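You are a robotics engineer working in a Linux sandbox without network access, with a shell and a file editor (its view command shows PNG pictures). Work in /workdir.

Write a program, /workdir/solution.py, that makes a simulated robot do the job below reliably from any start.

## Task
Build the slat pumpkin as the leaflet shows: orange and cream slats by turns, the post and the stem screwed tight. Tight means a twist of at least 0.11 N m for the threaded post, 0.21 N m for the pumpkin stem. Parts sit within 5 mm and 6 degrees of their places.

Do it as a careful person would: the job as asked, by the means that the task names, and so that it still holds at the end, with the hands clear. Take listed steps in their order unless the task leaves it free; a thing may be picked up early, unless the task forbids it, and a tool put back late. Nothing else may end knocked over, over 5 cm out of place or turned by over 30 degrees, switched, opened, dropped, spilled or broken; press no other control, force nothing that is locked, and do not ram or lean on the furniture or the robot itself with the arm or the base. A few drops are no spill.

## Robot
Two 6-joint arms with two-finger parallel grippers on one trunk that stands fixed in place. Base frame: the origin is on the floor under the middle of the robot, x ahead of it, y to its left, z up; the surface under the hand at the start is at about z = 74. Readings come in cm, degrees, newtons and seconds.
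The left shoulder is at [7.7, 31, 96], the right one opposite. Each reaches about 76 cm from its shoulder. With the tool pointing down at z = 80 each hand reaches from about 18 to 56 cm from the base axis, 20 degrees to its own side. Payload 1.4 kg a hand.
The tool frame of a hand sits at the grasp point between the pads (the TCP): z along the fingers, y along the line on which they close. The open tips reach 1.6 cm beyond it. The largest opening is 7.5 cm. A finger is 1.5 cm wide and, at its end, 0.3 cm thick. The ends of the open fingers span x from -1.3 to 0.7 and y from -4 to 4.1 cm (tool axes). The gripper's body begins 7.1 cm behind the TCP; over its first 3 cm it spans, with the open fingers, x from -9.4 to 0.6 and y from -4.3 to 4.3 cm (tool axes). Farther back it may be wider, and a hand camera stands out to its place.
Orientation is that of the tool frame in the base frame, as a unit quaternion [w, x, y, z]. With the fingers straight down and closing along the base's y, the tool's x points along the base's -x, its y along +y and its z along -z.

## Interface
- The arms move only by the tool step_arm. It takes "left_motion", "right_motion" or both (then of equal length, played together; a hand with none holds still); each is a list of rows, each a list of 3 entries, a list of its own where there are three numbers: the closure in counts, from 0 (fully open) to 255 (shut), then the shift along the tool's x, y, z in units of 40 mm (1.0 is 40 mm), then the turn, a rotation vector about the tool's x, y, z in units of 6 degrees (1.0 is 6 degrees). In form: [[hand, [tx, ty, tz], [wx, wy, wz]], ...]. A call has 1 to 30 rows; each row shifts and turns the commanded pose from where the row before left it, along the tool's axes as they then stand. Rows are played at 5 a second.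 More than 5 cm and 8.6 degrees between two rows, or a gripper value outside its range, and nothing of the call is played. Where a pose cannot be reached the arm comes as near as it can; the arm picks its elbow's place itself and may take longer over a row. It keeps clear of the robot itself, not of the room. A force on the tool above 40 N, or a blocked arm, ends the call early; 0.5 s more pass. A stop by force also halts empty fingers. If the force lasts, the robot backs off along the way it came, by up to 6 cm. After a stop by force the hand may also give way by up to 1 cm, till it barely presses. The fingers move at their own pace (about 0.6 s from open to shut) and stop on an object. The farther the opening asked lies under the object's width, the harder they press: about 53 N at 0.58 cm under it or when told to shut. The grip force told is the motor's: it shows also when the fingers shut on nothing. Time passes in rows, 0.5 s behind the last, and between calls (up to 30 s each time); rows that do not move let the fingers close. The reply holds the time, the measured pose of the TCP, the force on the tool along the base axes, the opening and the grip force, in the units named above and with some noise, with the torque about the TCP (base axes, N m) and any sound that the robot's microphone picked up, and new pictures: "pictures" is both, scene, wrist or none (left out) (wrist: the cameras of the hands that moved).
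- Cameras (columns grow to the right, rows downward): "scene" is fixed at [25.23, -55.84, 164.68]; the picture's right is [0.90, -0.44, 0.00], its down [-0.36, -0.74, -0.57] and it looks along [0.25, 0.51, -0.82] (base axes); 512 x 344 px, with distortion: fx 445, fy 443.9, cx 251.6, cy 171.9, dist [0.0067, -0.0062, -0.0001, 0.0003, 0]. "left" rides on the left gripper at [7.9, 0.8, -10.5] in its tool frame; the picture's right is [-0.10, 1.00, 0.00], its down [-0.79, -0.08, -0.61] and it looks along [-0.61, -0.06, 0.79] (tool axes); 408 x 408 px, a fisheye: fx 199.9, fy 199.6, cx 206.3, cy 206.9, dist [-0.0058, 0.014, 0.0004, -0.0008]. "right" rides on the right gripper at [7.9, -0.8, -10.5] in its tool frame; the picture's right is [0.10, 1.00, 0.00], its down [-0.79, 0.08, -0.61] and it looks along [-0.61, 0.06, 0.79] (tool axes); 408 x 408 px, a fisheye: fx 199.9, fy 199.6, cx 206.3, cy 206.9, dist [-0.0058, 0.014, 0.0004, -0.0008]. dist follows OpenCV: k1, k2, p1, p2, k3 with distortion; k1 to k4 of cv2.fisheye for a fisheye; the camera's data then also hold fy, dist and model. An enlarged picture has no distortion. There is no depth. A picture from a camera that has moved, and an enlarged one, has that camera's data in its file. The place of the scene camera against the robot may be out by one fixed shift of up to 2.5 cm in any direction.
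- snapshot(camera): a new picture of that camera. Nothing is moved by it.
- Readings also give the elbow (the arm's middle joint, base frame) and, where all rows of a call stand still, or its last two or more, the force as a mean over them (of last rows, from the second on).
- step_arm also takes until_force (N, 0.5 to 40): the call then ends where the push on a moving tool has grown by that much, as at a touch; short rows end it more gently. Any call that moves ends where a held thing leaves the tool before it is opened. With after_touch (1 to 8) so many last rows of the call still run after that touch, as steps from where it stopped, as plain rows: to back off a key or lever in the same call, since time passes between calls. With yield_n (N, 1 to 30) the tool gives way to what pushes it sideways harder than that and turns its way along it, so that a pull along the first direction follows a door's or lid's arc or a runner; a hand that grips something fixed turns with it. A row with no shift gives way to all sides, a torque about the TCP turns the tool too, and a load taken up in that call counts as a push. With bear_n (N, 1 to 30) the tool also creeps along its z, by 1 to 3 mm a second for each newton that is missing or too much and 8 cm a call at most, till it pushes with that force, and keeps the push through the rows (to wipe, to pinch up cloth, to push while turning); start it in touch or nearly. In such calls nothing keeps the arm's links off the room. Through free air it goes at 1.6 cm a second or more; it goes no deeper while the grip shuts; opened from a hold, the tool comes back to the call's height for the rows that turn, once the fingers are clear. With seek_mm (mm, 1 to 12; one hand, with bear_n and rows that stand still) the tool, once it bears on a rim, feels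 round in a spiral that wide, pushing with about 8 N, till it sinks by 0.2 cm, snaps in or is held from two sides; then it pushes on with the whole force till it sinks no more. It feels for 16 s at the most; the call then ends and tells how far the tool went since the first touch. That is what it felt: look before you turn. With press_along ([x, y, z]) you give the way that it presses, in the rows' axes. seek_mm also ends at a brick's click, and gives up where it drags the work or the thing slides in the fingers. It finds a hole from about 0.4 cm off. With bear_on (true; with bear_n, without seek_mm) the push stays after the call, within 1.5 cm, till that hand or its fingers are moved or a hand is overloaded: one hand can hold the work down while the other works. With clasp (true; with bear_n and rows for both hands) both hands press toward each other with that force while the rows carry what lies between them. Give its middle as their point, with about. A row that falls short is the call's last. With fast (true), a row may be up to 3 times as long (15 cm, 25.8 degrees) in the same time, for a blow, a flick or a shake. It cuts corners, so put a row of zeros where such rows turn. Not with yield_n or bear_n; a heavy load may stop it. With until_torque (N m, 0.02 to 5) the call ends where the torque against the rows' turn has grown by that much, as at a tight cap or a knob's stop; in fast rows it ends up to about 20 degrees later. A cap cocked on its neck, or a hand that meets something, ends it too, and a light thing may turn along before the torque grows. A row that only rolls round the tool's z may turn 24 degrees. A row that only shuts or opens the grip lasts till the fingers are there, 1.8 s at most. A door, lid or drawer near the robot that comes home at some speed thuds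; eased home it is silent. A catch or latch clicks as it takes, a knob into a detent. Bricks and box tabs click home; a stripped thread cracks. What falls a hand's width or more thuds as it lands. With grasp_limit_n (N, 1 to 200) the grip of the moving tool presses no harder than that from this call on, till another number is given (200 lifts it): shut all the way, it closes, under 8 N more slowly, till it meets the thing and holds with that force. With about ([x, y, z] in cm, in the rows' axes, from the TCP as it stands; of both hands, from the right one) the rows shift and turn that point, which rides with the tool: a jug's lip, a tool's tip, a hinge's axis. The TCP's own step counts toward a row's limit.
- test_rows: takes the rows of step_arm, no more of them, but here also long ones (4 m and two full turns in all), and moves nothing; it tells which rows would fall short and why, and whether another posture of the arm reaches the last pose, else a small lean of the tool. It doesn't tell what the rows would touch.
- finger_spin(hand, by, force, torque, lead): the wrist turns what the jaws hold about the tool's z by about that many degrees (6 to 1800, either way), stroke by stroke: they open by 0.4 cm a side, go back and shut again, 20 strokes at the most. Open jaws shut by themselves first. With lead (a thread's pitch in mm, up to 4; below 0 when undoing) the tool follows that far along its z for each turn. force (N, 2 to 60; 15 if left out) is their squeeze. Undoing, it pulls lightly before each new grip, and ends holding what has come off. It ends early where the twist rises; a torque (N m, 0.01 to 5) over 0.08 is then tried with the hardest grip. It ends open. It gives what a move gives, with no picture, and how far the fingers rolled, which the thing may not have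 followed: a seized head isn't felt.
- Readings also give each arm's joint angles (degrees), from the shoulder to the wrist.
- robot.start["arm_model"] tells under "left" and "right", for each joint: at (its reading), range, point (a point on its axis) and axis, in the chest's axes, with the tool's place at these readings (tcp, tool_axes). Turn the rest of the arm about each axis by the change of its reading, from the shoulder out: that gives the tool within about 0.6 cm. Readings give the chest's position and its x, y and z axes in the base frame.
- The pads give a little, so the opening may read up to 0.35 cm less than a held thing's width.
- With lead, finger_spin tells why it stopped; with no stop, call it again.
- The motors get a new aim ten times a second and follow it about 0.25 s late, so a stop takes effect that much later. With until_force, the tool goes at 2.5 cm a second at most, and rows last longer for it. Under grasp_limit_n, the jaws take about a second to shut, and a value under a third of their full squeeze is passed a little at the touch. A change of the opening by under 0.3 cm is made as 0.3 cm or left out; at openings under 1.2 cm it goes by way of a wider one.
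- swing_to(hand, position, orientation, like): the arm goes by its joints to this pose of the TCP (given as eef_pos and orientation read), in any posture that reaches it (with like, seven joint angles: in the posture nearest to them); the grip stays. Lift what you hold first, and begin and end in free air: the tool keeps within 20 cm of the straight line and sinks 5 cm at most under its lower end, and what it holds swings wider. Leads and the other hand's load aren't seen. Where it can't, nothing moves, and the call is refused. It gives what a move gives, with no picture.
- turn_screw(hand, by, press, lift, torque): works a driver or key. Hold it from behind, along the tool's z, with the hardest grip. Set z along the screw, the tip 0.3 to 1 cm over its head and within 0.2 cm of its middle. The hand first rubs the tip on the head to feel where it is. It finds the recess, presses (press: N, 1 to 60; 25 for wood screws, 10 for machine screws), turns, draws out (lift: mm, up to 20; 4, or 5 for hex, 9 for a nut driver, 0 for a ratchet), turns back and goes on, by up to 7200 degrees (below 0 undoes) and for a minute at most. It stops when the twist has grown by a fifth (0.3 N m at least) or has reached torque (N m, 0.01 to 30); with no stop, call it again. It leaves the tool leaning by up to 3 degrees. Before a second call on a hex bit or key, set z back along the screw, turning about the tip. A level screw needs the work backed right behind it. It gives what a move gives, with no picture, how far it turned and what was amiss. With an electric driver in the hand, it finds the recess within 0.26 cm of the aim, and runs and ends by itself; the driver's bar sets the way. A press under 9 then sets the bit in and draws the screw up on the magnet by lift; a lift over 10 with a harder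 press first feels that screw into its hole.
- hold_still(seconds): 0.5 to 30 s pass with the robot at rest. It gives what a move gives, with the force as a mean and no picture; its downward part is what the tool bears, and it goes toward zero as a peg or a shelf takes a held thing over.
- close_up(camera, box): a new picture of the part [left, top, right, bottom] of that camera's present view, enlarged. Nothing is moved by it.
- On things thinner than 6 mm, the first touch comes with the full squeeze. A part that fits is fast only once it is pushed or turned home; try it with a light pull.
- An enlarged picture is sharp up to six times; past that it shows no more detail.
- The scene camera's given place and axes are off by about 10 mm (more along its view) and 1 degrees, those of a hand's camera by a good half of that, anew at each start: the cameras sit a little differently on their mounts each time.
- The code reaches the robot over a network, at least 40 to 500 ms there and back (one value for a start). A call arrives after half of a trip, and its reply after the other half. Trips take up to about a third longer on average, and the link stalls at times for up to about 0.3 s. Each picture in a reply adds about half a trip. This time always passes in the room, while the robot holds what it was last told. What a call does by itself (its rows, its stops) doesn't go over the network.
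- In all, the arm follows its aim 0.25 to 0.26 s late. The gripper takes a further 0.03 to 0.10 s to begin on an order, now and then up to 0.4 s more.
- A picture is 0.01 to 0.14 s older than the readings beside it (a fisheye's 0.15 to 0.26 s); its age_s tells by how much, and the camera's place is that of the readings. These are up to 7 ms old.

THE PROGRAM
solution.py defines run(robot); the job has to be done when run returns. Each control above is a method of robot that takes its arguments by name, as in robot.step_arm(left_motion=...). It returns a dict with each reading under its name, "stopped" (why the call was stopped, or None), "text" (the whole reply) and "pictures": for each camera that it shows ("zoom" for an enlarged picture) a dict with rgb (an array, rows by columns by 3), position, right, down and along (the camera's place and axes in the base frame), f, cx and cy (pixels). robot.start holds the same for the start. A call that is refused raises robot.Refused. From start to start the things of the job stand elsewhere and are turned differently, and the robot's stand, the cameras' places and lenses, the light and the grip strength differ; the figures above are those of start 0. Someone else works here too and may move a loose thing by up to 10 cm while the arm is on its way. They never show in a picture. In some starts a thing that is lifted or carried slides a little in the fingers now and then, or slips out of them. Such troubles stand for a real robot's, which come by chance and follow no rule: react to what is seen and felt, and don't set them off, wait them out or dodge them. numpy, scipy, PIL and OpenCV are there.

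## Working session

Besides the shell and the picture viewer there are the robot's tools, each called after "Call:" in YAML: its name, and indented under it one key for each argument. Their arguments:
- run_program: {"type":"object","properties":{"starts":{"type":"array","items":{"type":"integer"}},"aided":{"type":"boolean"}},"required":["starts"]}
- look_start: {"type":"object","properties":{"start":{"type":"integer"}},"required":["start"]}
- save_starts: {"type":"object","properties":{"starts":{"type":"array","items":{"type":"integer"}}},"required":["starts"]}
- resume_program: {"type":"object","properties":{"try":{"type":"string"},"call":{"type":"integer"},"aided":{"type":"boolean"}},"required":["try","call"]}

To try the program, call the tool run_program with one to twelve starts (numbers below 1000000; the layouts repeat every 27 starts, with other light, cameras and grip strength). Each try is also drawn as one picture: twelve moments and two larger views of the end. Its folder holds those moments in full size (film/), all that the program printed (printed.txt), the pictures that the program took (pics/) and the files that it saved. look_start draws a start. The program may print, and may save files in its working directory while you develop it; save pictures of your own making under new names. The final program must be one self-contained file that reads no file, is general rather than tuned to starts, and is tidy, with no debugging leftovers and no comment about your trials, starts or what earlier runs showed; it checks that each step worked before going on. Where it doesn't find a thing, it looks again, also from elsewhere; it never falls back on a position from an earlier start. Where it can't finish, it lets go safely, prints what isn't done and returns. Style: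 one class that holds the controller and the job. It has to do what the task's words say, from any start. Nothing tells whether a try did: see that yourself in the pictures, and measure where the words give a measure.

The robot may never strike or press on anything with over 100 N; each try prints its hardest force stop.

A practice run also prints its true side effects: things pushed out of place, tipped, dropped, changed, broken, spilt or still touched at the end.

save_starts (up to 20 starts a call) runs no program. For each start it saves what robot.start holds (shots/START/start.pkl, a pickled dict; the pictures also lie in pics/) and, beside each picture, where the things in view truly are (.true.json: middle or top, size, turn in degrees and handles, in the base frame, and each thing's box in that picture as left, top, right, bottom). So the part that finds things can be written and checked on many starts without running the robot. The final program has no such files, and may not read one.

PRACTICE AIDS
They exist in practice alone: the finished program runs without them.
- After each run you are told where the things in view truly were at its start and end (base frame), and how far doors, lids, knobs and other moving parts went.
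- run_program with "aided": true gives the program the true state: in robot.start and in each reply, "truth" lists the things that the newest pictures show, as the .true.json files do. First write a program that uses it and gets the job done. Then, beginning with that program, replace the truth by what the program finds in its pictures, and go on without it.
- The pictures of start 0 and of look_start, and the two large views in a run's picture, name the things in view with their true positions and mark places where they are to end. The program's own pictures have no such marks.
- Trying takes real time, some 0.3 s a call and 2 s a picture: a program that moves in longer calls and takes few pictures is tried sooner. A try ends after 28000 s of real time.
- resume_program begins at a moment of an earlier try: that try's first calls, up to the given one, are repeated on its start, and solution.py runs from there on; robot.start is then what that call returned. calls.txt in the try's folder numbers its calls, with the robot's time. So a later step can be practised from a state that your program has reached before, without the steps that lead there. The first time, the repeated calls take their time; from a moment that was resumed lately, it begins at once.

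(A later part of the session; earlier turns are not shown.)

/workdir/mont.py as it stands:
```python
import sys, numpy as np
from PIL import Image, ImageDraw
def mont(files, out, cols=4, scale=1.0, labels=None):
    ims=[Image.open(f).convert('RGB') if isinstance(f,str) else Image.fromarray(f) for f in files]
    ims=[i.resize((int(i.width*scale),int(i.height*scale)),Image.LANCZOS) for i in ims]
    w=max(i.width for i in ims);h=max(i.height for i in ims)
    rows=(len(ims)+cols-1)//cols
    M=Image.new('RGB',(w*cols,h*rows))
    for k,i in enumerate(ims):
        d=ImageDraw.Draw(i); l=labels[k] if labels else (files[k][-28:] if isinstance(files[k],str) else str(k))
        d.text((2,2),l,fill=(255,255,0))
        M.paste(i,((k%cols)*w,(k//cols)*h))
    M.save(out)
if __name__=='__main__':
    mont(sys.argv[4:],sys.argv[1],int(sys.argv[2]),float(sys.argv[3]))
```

```bash
cd /workdir; ls runs/053_start8101/pics | grep png | tr '\n' ' '; echo; grep -n -i -E "close_up|snapshot" runs/053_start8101/calls.txt | sed -n '60,170p' | cut -c1-110; cat dev/f_job.py
```

```text
000_left.png 000_right.png 000_scene.png 005_zoom.png 012_zoom.png 016_zoom.png 019_zoom.png 022_zoom.png 041_zoom.png 043_zoom.png 046_zoom.png 048_zoom.png 051_zoom.png 053_zoom.png 056_zoom.png 063_zoom.png 065_zoom.png 068_zoom.png 070_zoom.png 073_zoom.png 075_zoom.png 078_zoom.png 083_zoom.png 087_zoom.png 089_zoom.png 090_zoom.png 093_zoom.png 1013_zoom.png 101_zoom.png 1027_zoom.png 1042_zoom.png 1056_zoom.png 1070_zoom.png 1085_zoom.png 108_zoom.png 111_zoom.png 114_zoom.png 118_zoom.png 126_zoom.png 143_zoom.png 159_zoom.png 175_zoom.png 191_zoom.png 206_zoom.png 222_zoom.png 237_zoom.png 252_zoom.png 267_zoom.png 282_zoom.png 297_zoom.png 303_zoom.png 312_zoom.png 313_zoom.png 315_zoom.png 316_zoom.png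 338_zoom.png 339_zoom.png 341_zoom.png 342_zoom.png 365_zoom.png 368_zoom.png 378_zoom.png 379_zoom.png 381_zoom.png 382_zoom.png 413_zoom.png 416_zoom.png 426_zoom.png 427_zoom.png 429_zoom.png 430_zoom.png 451_zoom.png 455_zoom.png 464_zoom.png 465_zoom.png 467_zoom.png 468_zoom.png 487_zoom.png 490_zoom.png 501_zoom.png 506_zoom.png 515_zoom.png 516_zoom.png 518_zoom.png 519_zoom.png 539_zoom.png 540_zoom.png 542_zoom.png 543_zoom.png 565_zoom.png 569_zoom.png 580_zoom.png 584_zoom.png 593_zoom.png 594_zoom.png 596_zoom.png 597_zoom.png 620_zoom.png 623_zoom.png 632_zoom.png 633_zoom.png 636_zoom.png 637_zoom.png 663_zoom.png 666_zoom.png 676_zoom.png 677_zoom.png 679_zoom.png 680_zoom.png 702_zoom.png 703_zoom.png 705_zoom.png 706_zoom.png 724_zoom.png 728_zoom.png 737_zoom.png 738_zoom.png 740_zoom.png 741_zoom.png 765_zoom.png 768_zoom.png 777_zoom.png 778_zoom.png 780_zoom.png 781_zoom.png 798_zoom.png 799_zoom.png 801_zoom.png 802_zoom.png 810_zoom.png 811_zoom.png 813_zoom.png 814_zoom.png 823_zoom.png 824_zoom.png 827_zoom.png 828_zoom.png 855_zoom.png 858_zoom.png 859_zoom.png 862_zoom.png 874_zoom.png 877_zoom.png 879_zoom.png 880_zoom.png 883_zoom.png 884_zoom.png 887_zoom.png 894_zoom.png 898_zoom.png 900_zoom.png 903_zoom.png 912_zoom.png 915_zoom.png 916_zoom.png 919_zoom.png 926_zoom.png 929_zoom.png 931_zoom.png 934_zoom.png 941_zoom.png 956_zoom.png 970_zoom.png 984_zoom.png 999_zoom.png 
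378:378 628.0 s close_up
380:380 630.9 s close_up
381:381 633.2 s close_up
401:401 659.1 s close_up
405:405 666.8 s close_up
414:414 680.7 s close_up
415:415 681.0 s close_up
417:417 683.7 s close_up
418:418 686.0 s close_up
436:436 708.9 s close_up
439:439 712.4 s close_up
450:450 727.9 s close_up
454:454 733.7 s close_up
463:463 749.9 s close_up
464:464 750.2 s close_up
466:466 752.9 s close_up
467:467 755.2 s close_up
486:486 780.0 s close_up
487:487 780.3 s close_up
489:489 783.0 s close_up
490:490 785.4 s close_up
512:512 813.5 s close_up
515:515 820.0 s close_up
526:526 836.0 s close_up
530:530 842.2 s close_up
539:539 854.6 s close_up
540:540 855.0 s close_up
542:542 857.9 s close_up
543:543 860.4 s close_up
565:565 888.2 s close_up
568:568 892.8 s close_up
577:577 906.3 s close_up
578:578 906.7 s close_up
580:580 909.4 s close_up
581:581 912.0 s close_up
607:607 945.9 s close_up
610:610 951.3 s close_up
619:619 967.2 s close_up
620:620 967.7 s close_up
622:622 970.4 s close_up
623:623 972.8 s close_up
645:645 1001.9 s close_up
646:646 1002.4 s close_up
648:648 1005.1 s close_up
649:649 1007.7 s close_up
666:666 1029.7 s close_up
670:670 1040.0 s close_up
679:679 1055.9 s close_up
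680:680 1056.4 s close_up
682:682 1059.1 s close_up
683:683 1061.4 s close_up
706:706 1090.8 s close_up
709:709 1098.8 s close_up
718:718 1112.3 s close_up
719:719 1112.9 s close_up
721:721 1115.5 s close_up
722:722 1118.0 s close_up
738:738 1141.1 s close_up
739:739 1141.7 s close_up
741:741 1144.6 s close_up
742:742 1147.1 s close_up
750:750 1158.2 s close_up
751:751 1158.8 s close_up
753:753 1161.5 s close_up
754:754 1163.9 s close_up
763:763 1176.6 s close_up
764:764 1177.3 s close_up
766:766 1180.5 s close_up
767:767 1183.0 s close_up
794:794 1228.8 s close_up
797:797 1233.2 s close_up
798:798 1236.8 s close_up
801:801 1239.6 s close_up
812:812 1256.9 s close_up
815:815 1260.9 s close_up
817:817 1264.8 s close_up
818:818 1265.5 s close_up
821:821 1270.9 s close_up
822:822 1272.3 s close_up
825:825 1279.4 s close_up
832:832 1289.5 s close_up
836:836 1297.4 s close_up
838:838 1300.9 s close_up
841:841 1306.0 s close_up
849:849 1317.5 s close_up
852:852 1324.6 s close_up
853:853 1325.0 s close_up
856:856 1329.9 s close_up
863:863 1338.4 s close_up
866:866 1345.0 s close_up
868:868 1347.5 s close_up
871:871 1351.6 s close_up
878:878 1367.7 s close_up
892:892 1393.1 s close_up
906:906 1419.0 s close_up
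920:920 1444.7 s close_up
934:934 1470.7 s close_up
948:948 1496.2 s close_up
962:962 1522.3 s close_up
976:976 1548.2 s close_up
990:990 1574.4 s close_up
1004:1004 1600.2 s close_up
1018:1018 1626.4 s close_up

    # ---- The whole job ----

    def let_go(self, arm):
        """Sets down whatever the hand holds, beside the pumpkin, and parks the hand."""
        if arm.load is not None and self.holds(arm):
            self.put_aside(arm)
        elif arm is self.busy:
            self.release(arm, min(7.5, self.width(arm) + 1.5))
            self.lift(arm, 5)
        if arm is self.busy:
            self.park(arm)

    def steps(self):
        return [('the disc', self.place_disc), ('the post', self.fit_post),
                ('the orange slats', lambda: self.fit_slats('orange')),
                ('the cream slats', lambda: self.fit_slats('cream')),
                ('the leaf cap', self.fit_cap), ('the stem', self.fit_stem)]

    def build(self):
        steps, troubles = self.steps(), (RuntimeError, LookupError, ValueError, cv2.error, self.robot.Refused)
        try:
            while steps:
                steps[0][1]()
                steps.pop(0)
            print('The pumpkin is built.')
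        except troubles as trouble:
            print(f'Stopped: {trouble}. Not done: {", ".join(name for name, _ in steps)}.')
        for arm in sorted((self.left, self.right), key=lambda arm: arm is not self.busy):
            try:
                self.let_go(arm)
            except troubles as trouble:
                print(f'The {arm.name} hand could not be parked: {trouble}.')
```

```bash
cd /workdir; cat > /tmp/m.py <<'E'
import sys; sys.path.insert(0,'/workdir')
from mont import mont
from PIL import Image
import numpy as np
ids=sys.argv[2:]
ims=[np.array(Image.open(f'/workdir/runs/{sys.argv[1]}/pics/{i}_zoom.png').convert('RGB').resize((400,400))) for i in ids]
mont(ims,'/workdir/m1.png',4,1,ids)
E
python3 /tmp/m.py 053_start8101 724 765 768 777 778 780 781 798 799 801 802 810 811 813 814 823 
```

```text
(no output)
```

View /workdir/m1.png

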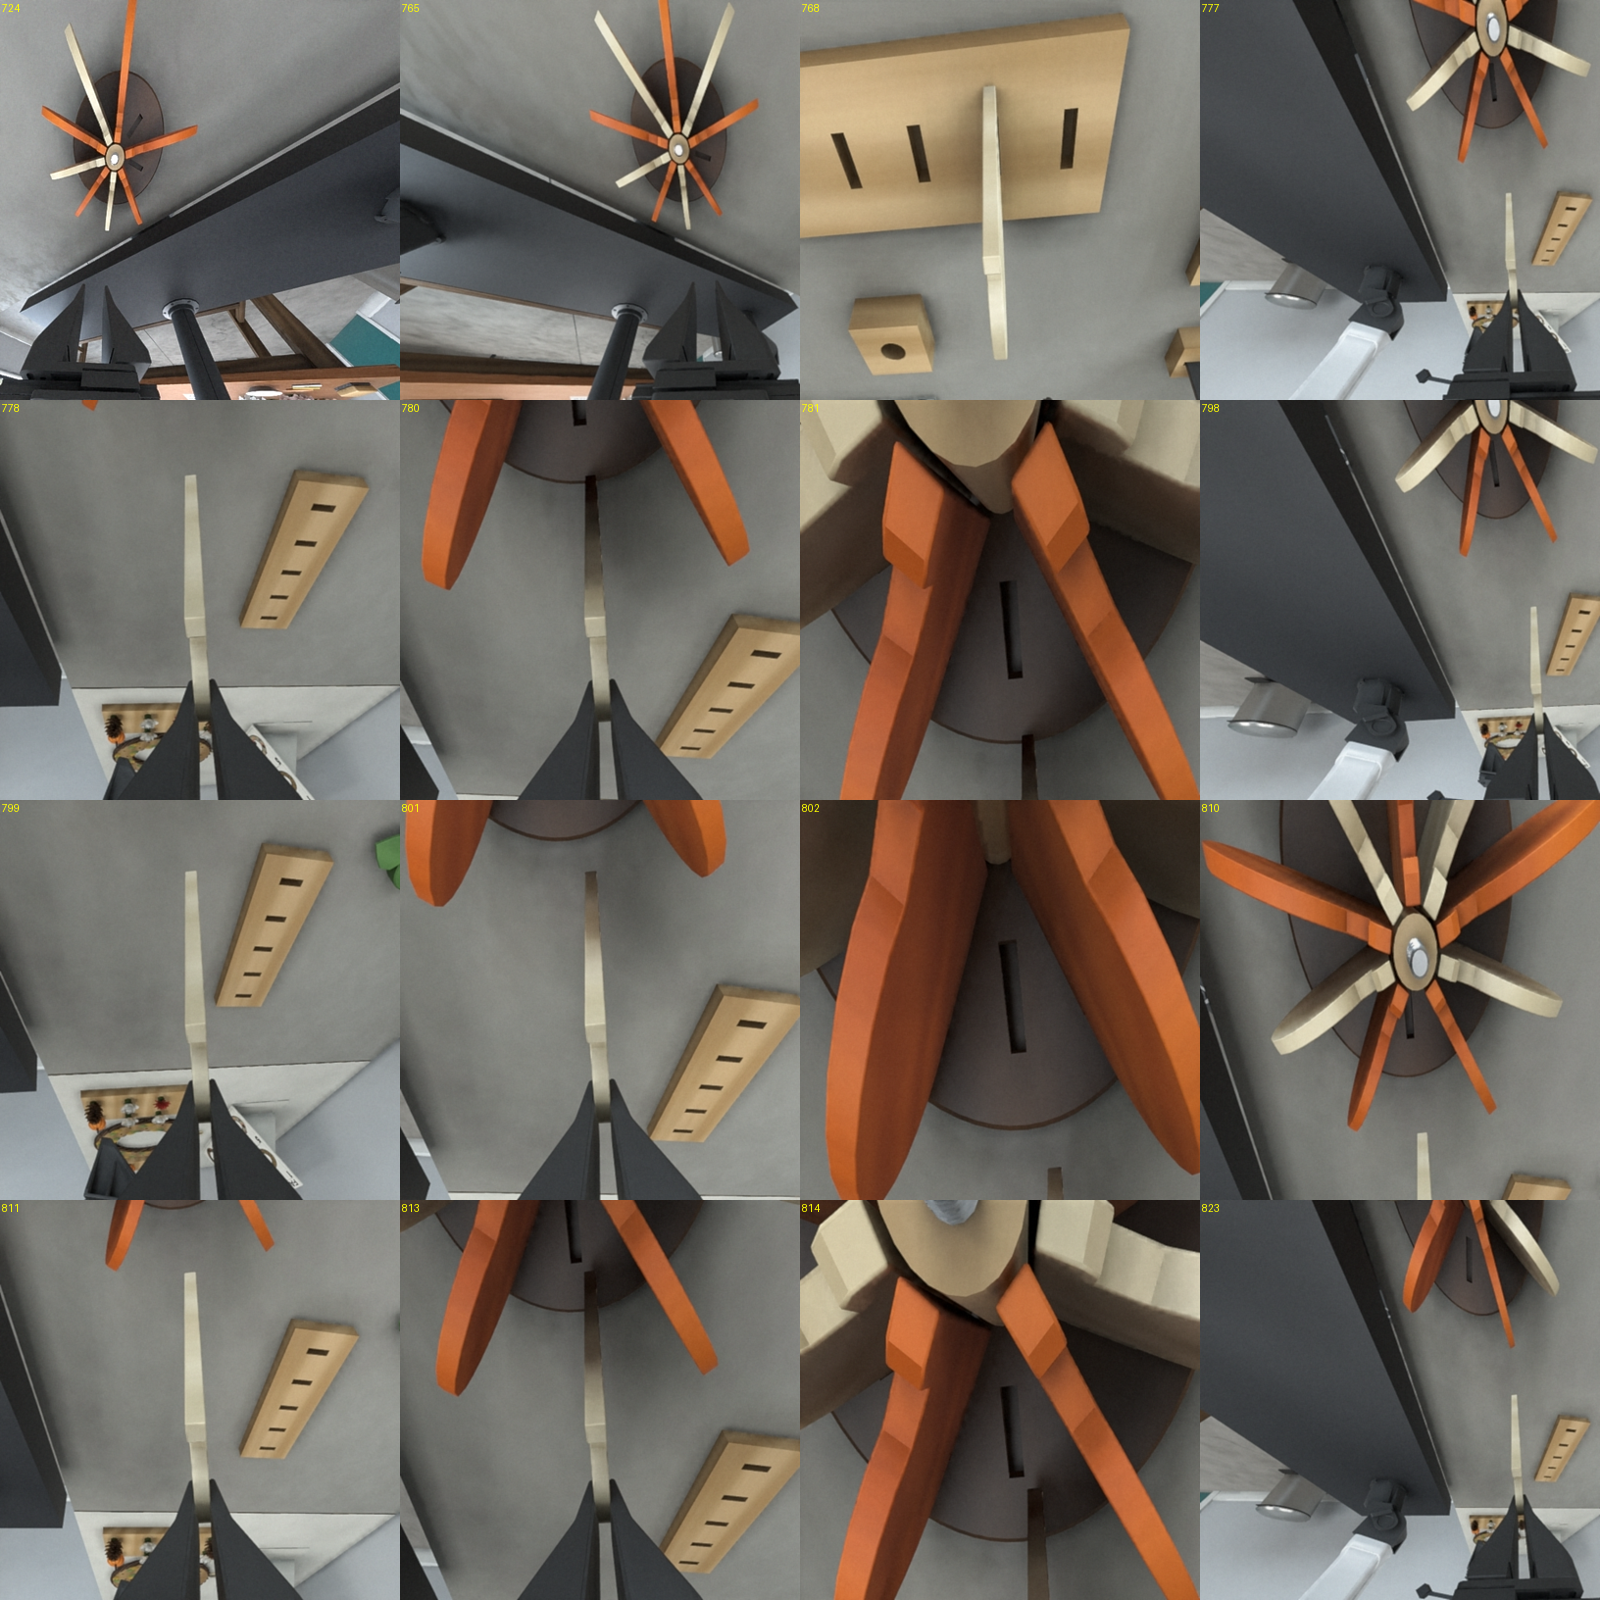

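```bash
cd /workdir; python3 /tmp/m.py 053_start8101 824 827 828 855 858 859 862 874 877 879 880 883 884 887 894 898; sed -n 756,812p runs/053_start8101/calls.txt | cut -c1-150
```

```text
756 1166.2 s step_arm
757 1168.6 s step_arm
758 1169.7 s step_arm
759 1170.7 s step_arm
760 1172.8 s step_arm
761 1174.8 s hold_still
762 1176.6 s step_arm
763 1176.6 s close_up
764 1177.3 s close_up
765 1180.4 s step_arm
766 1180.5 s close_up
767 1183.0 s close_up
768 1184.3 s step_arm
769 1185.5 s step_arm
770 1187.2 s step_arm
771 1188.6 s step_arm
772 1190.8 s step_arm
773 1192.1 s step_arm
774 1194.6 s step_arm
775 1195.8 s step_arm
776 1198.4 s step_arm
777 1199.7 s step_arm
778 1202.5 s step_arm
779 1204.3 s step_arm
780 1207.1 s step_arm
781 1208.7 s step_arm
782 1211.9 s step_arm
783 1213.1 s step_arm
784 1214.5 s step_arm
785 1216.2 s step_arm
786 1219.8 s step_arm
787 1221.0 s step_arm
788 1222.1 s step_arm
789 1223.5 s step_arm
790 1224.5 s step_arm
791 1226.0 s step_arm
792 1227.4 s step_arm
793 1228.8 s step_arm
794 1228.8 s close_up
795 1231.2 s step_arm
796 1233.2 s step_arm
797 1233.2 s close_up
798 1236.8 s close_up
799 1238.2 s step_arm
800 1239.6 s step_arm
801 1239.6 s close_up
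802 1241.2 s step_arm
803 1243.0 s step_arm
804 1243.9 s step_arm
805 1244.9 s step_arm
806 1248.5 s step_arm
807 1251.5 s step_arm
808 1252.7 s step_arm
809 1254.1 s step_arm
810 1255.0 s step_arm
811 1256.8 s step_arm
812 1256.9 s close_up
```

View /workdir/m1.png

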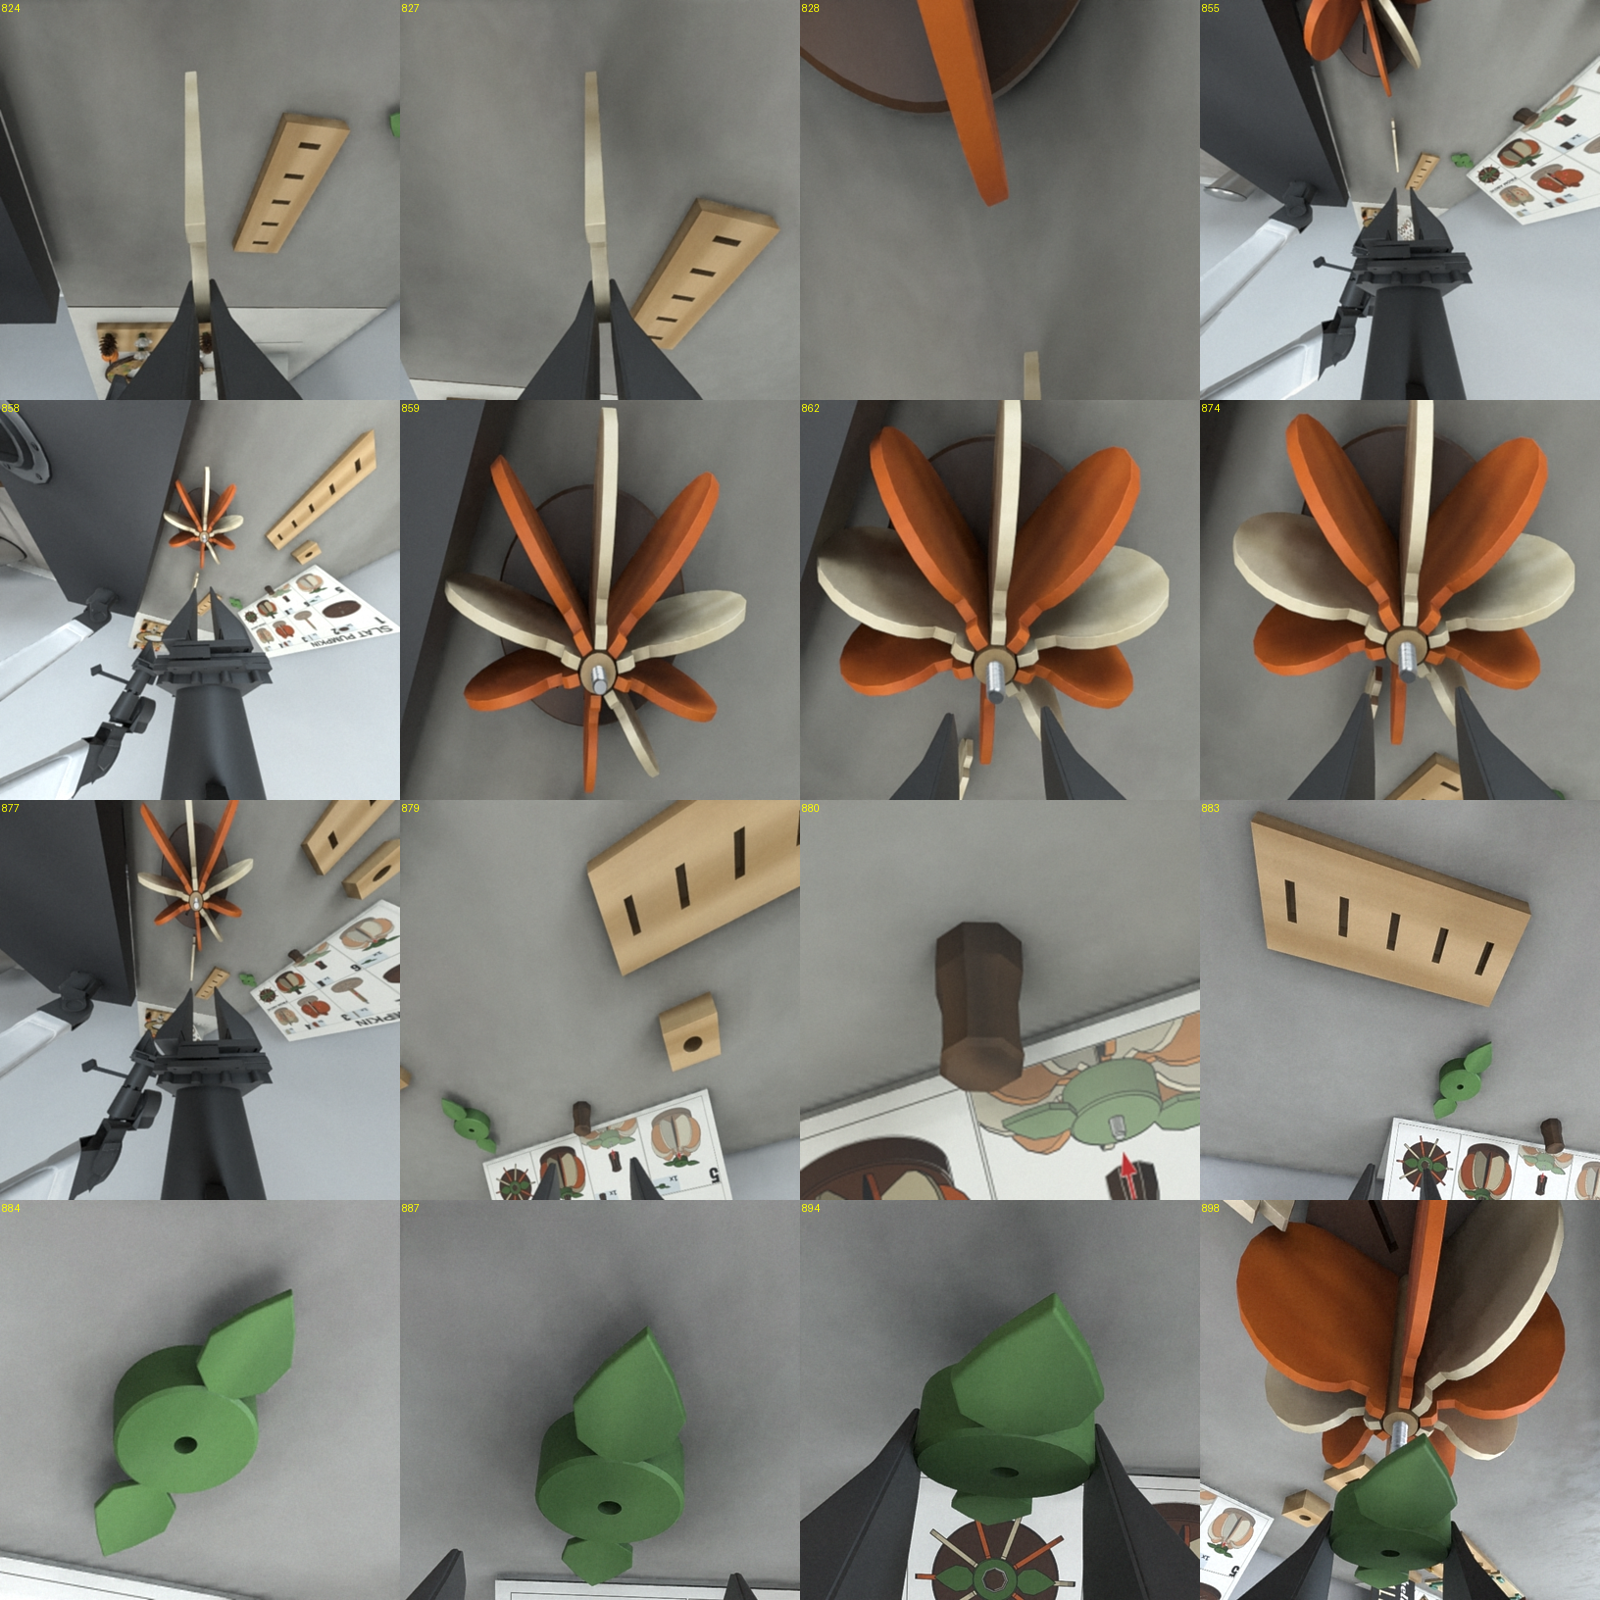

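```bash
cd /workdir/dev; cat c_disc.py; cat ../runs/053_start8101/pics/823_zoom.json
```

```text
    # ---- Step 1: the disc ----

    def ready_hands(self):
        """Parks both hands, after a look at their fingers against the bare table."""
        for arm in (self.left, self.right):
            for x, y, yaw in ((25, 25, -50), (28, 22, -20), (26, 18, -70)):
                self.travel(arm, tool_pose([x, y * arm.side, 88], yaw * arm.side, 0))
                if self.sight_fingers(arm):
                    break
        self.calibrate()

    def find_disc(self):
        """Searches the table for the disc and measures its place. Gives the hand that is nearer to it."""
        for x, y, yaw in ((49, -1, 0), (49, 1, 0), (36, 10, 0), (36, -10, 0), (60, 8, -20), (60, -8, 20)):
            arm, middle = self.left if y > 0 else self.right, np.array([x, y, DISC_TOP])
            self.travel(arm, self.viewing_pose(arm, middle, yaw, 15, 103))
            score, pose = find_slots(self.close_up(arm, circle(middle, 21), 0), middle, 15, step=0.16)
            if score < 0.15 or pose[0, 3] > TABLE_END - DISC_RADIUS:
                continue
            self.disc_moved(pose)
            arm = self.left if pose[1, 3] > 0 else self.right
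            for pitch, height, doubt in ((25, 99, 6), (30, 90, 3)):
                place = self.disc[:3, 3]
                self.travel(arm, self.viewing_pose(arm, place, self.facing(arm, place), pitch, height))
                if self.sight_disc(arm, doubt) is None:
                    break
                self.calibrate()
            else:
                return arm
        raise RuntimeError('the disc was not found')

    def drag_disc(self, arm):
        """Takes the disc by its stud and slides it to the work spot. Gives whether it kept hold of it."""
        stud, yaw = self.disc[:3, 3] + 0.2 * UP, self.facing(arm, self.disc[:3, 3])

        def grip(pitch, up=0.0):
            return pointing(stud - 0.2 * outward(yaw) + up * UP, yaw, pitch)

        pitch = self.least_pitch(arm, lambda pitch: grip(pitch, 4), range(16, 56, 2))
        if pitch is None:
            raise RuntimeError('the disc is out of reach')
        arm.closure = closure_for(3.2)
        self.glide(arm, grip(pitch, 5), rest=0)
        self.land(arm, grip(pitch, 2), grip(pitch), pace=0.5)
        self.settle(arm, grip(pitch))
        gripped = 0.35 < self.set_fingers(arm, 0) < 1.2
        if gripped:
            hand, start = self.hand(arm), self.disc[:3, 3]
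            straight = np.clip(start[0] - 42, 0, 6)
            self.glide(arm, shifted(hand, [-straight, 0, 0]), shifted(hand, WORK_SPOT - start), pace=1.0, rest=3)
            self.disc_moved(shifted(self.disc, gap(hand, self.hand(arm))[:3] * [1, 1, 0]))
            gripped = self.holds(arm)
        self.set_fingers(arm, 3.2)
        self.lift(arm, 4)
        arm.closure = closure_for(7.5)
        return gripped

    def sight_disc_all_round(self, arm):
        """Sights the disc from postures like those in which the hand will work. Gives whether it is there."""
        facing = self.facing(arm, WORK_SPOT)
        views = ((-45, 20, 97), (0, 30, 88), (-50, 10, 90), (-100, 12, 93), (10, 5, 87), (60, 15, 89), (100, 12, 92))
        seen = 0
        for swerve, pitch, height in views:
            pose = self.viewing_pose(arm, self.disc[:3, 3], facing + swerve * arm.side, pitch, height)
            if seen:
                self.swing(arm, self.within_reach(arm, pose), rest=2, pace=3.5)
            else:
                self.travel(arm, pose)
            seen += self.sight_disc(arm, 2.0 if seen else 6.0) is not None
            if seen == 1:
                self.calibrate()
            if not seen or length(self.disc[:3, 3] - WORK_SPOT) > 2.8:
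                return False
        return seen >= 5

    def place_disc(self):
        """Slides the disc to the work spot and calibrates both arms on it."""
        self.ready_hands()
        for _ in range(5):
            arm = self.find_disc()
            other = self.left if arm is self.right else self.right
            if self.drag_disc(arm) and self.sight_disc_all_round(arm) and self.sight_disc_all_round(other):
                self.calibrate()
                return
        raise RuntimeError('the disc did not come to the work spot')

    # ---- Keeping track of the work: the disc with all that is on it ----

    def slot_pose(self, slot, disc=None):
        """The pose of a slat that sits in this slot."""
        return (self.disc if disc is None else disc) @ upright([0, 0, 0], 36 * slot)

    def sight_slots(self, view, doubt, yaw_doubt, least=0.3):
        """Measures the disc's pose by its empty slots and its rim. None if it is not near its last place."""
        for slot in self.filled:
            cover(view, carry(self.slot_pose(slot), SLAT_EDGES[:, 0]))
        if self.top is POST:
            cover(view, carry(self.disc, POST_EDGES[:, 0]))
        slots = slot_edges([slot for slot in range(10) if slot not in self.filled])
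        edges = np.vstack([slots, DISC_EDGES])
        poses = poses_about(self.disc, doubt, doubt, yaw_doubt)
        guess = poses[outline_scores(view, edges, poses, 0.12).argmax()]
        guess = fit_outline(view, edges, guess, [1, 1, 0.2, 0.4, 0.4, 5], (0.25, 0.15))[0]
        pose, share, _ = fit_outline(view, slots, guess, [0.3, 0.3, 0.1, 0.3, 0.3, 1], (0.15, 0.1), dark=True)
        if share < 0.5 or outline_scores(view, edges, [pose], 0.12)[0] < least:
            return None
        self.disc = upright([*pose[:2, 3], DISC_TOP], heading(pose[:3, 0]))
        return pose

    def sight_top(self, view, doubt, yaw_doubt):
        """Measures the disc's pose by the top of the pumpkin. None if it is not near its last place."""
        edges = np.vstack([in_slots(SHOULDER_EDGES, self.filled), STUD_EDGES])
        if self.top is CAP:
            edges = np.vstack([moved_edges(CAP_SEAT, CAP_EDGES), cut(STUD_EDGES, CAP_TOP)])
        elif self.top is STEM:
            edges = moved_edges(CAP_SEAT, CAP_EDGES)
            cover(view, carry(self.disc, STEM_EDGES[:, 0] + CAP_TOP * UP))
        poses = poses_about(self.disc, doubt, doubt, yaw_doubt)
        guess = poses[outline_scores(view, edges, poses, 0.12).argmax()]
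        pose, share, _ = fit_outline(view, edges, guess, [0.5, 0.5, 0.2, 0.4, 0.4, 3], (0.25, 0.15, 0.1),
                                     pivot=(0, 0, POST_LENGTH))
        if share < 0.4 or outline_scores(view, edges, [pose], 0.12)[0] < 0.42:
            return None
        self.disc = upright([*carry(pose, [0, 0, POST_LENGTH])[:2], DISC_TOP], heading(pose[:3, 0]))
        return pose

    def sight_work(self, view, doubt, yaw_doubt=9):
        """Measures the disc's pose by what shows best at this stage."""
        pose = self.sight_top(view, doubt, yaw_doubt) if len(self.filled) > 3 else None
        if pose is None and len(self.filled) < 10:
            pose = self.sight_slots(view, doubt, yaw_doubt)
        if pose is None:
            raise LookupError('the disc is not where it was')
        return pose

    def work_points(self):
        """Points round what shows the disc's pose best at this stage."""
        top, rim = circle(self.disc[:3, 3] + 12.5 * UP, 7.5), circle(self.disc[:3, 3], DISC_RADIUS + 1)
        return rim if len(self.filled) <= 3 else top if len(self.filled) == 10 else np.vstack([top, rim])

    def free_hand(self):
        """The empty hand that suits the work's place best."""
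        return min((arm for arm in (self.left, self.right) if arm.load is None),
                   key=lambda arm: -arm.side * self.disc[1, 3] - 3 * (arm is self.busy))

    def search_work(self, view):
        """Searches a picture for the work, far round its last place and at any turn."""
        edges = np.vstack([DISC_EDGES, slot_edges(range(10)) if self.top is None else POST_EDGES,
                           in_slots(cut(SLAT_EDGES, 8.0)[::2], self.filled)])
        poses = poses_about(self.disc, 11, 11, 15, step=0.5, yaw_step=5)
        guess = poses[outline_scores(view, edges, poses, 0.25).argmax()]
        edges = np.vstack([edges, slot_edges([slot for slot in range(10) if slot not in self.filled])])
        poses = poses_about(guess, 0.5, 0.5, 180, step=0.25)
        turns = np.abs(wrap(heading(poses[:, :3, 0].T) - heading(self.disc[:3, 0])))
        self.disc = poses[(outline_scores(view, edges, poses, 0.13) - 0.0004 * turns).argmax()]
        self.sight_work(view, 1.0, 90 if self.top is CAP or self.top is STEM else 9)

    def find_work(self):
        """Looks for the work from above, and if need be from two more sides."""
        arm, last = self.free_hand(), self.disc
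        for swerve in (0, 50, -50):
            middle = carry(last, [0, 0, 6])
            self.travel(arm, self.viewing_pose(arm, middle, self.facing(arm, middle) + swerve, 10, 104))
            try:
                self.search_work(self.close_up(arm, np.vstack([circle(middle + z * UP, 18) for z in (-6, 6)]), 0))
                self.sight_work(self.close_up(arm, self.work_points(), 4), 1.0)
                return
            except LookupError:
                self.disc = last
        raise RuntimeError('the disc was not found again')

    def turn_needed(self):
        """How far the work has to turn for the next slot to point the way that is wanted."""
        if self.next_slot is None:
            return 0.0
        slot, yaw = self.next_slot
        return wrap(yaw - heading(self.slot_pose(slot)[:3, 0]))

    def well_placed(self, leeway=1.0):
        """Whether the work stands near the work spot, where the hand can get at the next slot."""
        if self.next_slot is None:
            return length(self.disc[:3, 3] - WORK_SPOT) < 2.0 * leeway
        rim = carry(self.slot_pose(self.next_slot[0]), [DISC_RADIUS, 0, 0])
        return (length(self.disc[:3, 3] - SLAT_SPOT) < 3.0 * leeway and abs(self.turn_needed()) < 12 * leeway
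                and rim[0] > NEAREST_RIM - leeway)

    def move_work(self, arm):
        """Lifts the work by its top and sets it down at the work spot, turned for the next slot."""
        spin = np.clip(self.turn_needed(), -80, 80)
        facing = self.facing(arm, self.disc[:3, 3]) - spin / 2
        height, width = self.top.handle

        def grip(up=0.0):
            end = carry(self.disc, [0, 0, height])
            lean = self.within_reach(arm, tool_pose(end + 4 * UP, facing, 6))[:3, :3]
            return frame(end + up * UP, lean) @ frame([0, 0, -FINGER_END[2]])

        arm.closure = closure_for(width + 2.4)
        self.travel(arm, grip(4))
        self.sight_work(self.close_up(arm, self.work_points(), 2), 1.6)
        self.land(arm, grip(2.3), grip(), pace=0.5)
        self.settle(arm, grip())
        if abs(self.set_fingers(arm, 0) - width) < 0.4:
            hand = self.hand(arm)
            goal = upright(WORK_SPOT if self.next_slot is None else SLAT_SPOT, heading(self.disc[:3, 0]) + spin)
            down = goal @ inverse(self.disc) @ hand
            self.glide(arm, shifted(hand, 2.5 * UP), shifted(down, 2.5 * UP), pace=0.8, rest=2)
            if self.holds(arm):
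                self.glide(arm, down, start=shifted(down, 2.5 * UP), pace=0.3)
                self.disc = goal
        self.release(arm, width + 2.4)
        self.glide(arm, shifted(self.hand(arm), 4 * UP), pace=1.0, rest=2)
        self.sight_work(self.close_up(arm, self.work_points(), 6), 2.4, 15)

    def arrange_work(self):
        """Sees to it that the work is well placed."""
        for _ in range(6):
            if self.well_placed():
                return
            arm = self.free_hand()
            try:
                if self.top is None:
                    self.drag_disc(arm)
                    self.find_work()
                else:
                    self.move_work(arm)
            except LookupError:
                self.find_work()
        raise RuntimeError('the disc could not be brought to the work spot')

    def persist(self, action, *arguments):
        """Does the action. Where the work is not at its place, fetches it back and begins the action anew."""
        for _ in range(4):
            try:
                return action(*arguments)
            except LookupError:
                self.lift(self.busy, 3)
                self.find_work()
                self.arrange_work()
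        raise RuntimeError('the disc cannot be kept in sight')
{"position": [28.28, 2.75, 111.2], "right": [0.9833, 0.1619, 0.0836], "down": [0.0047, -0.4809, 0.8768], "along": [0.1821, -0.8617, -0.4735], "f": 149.8, "cx": 321.1, "cy": 321.1, "age_s": 0.221}
```

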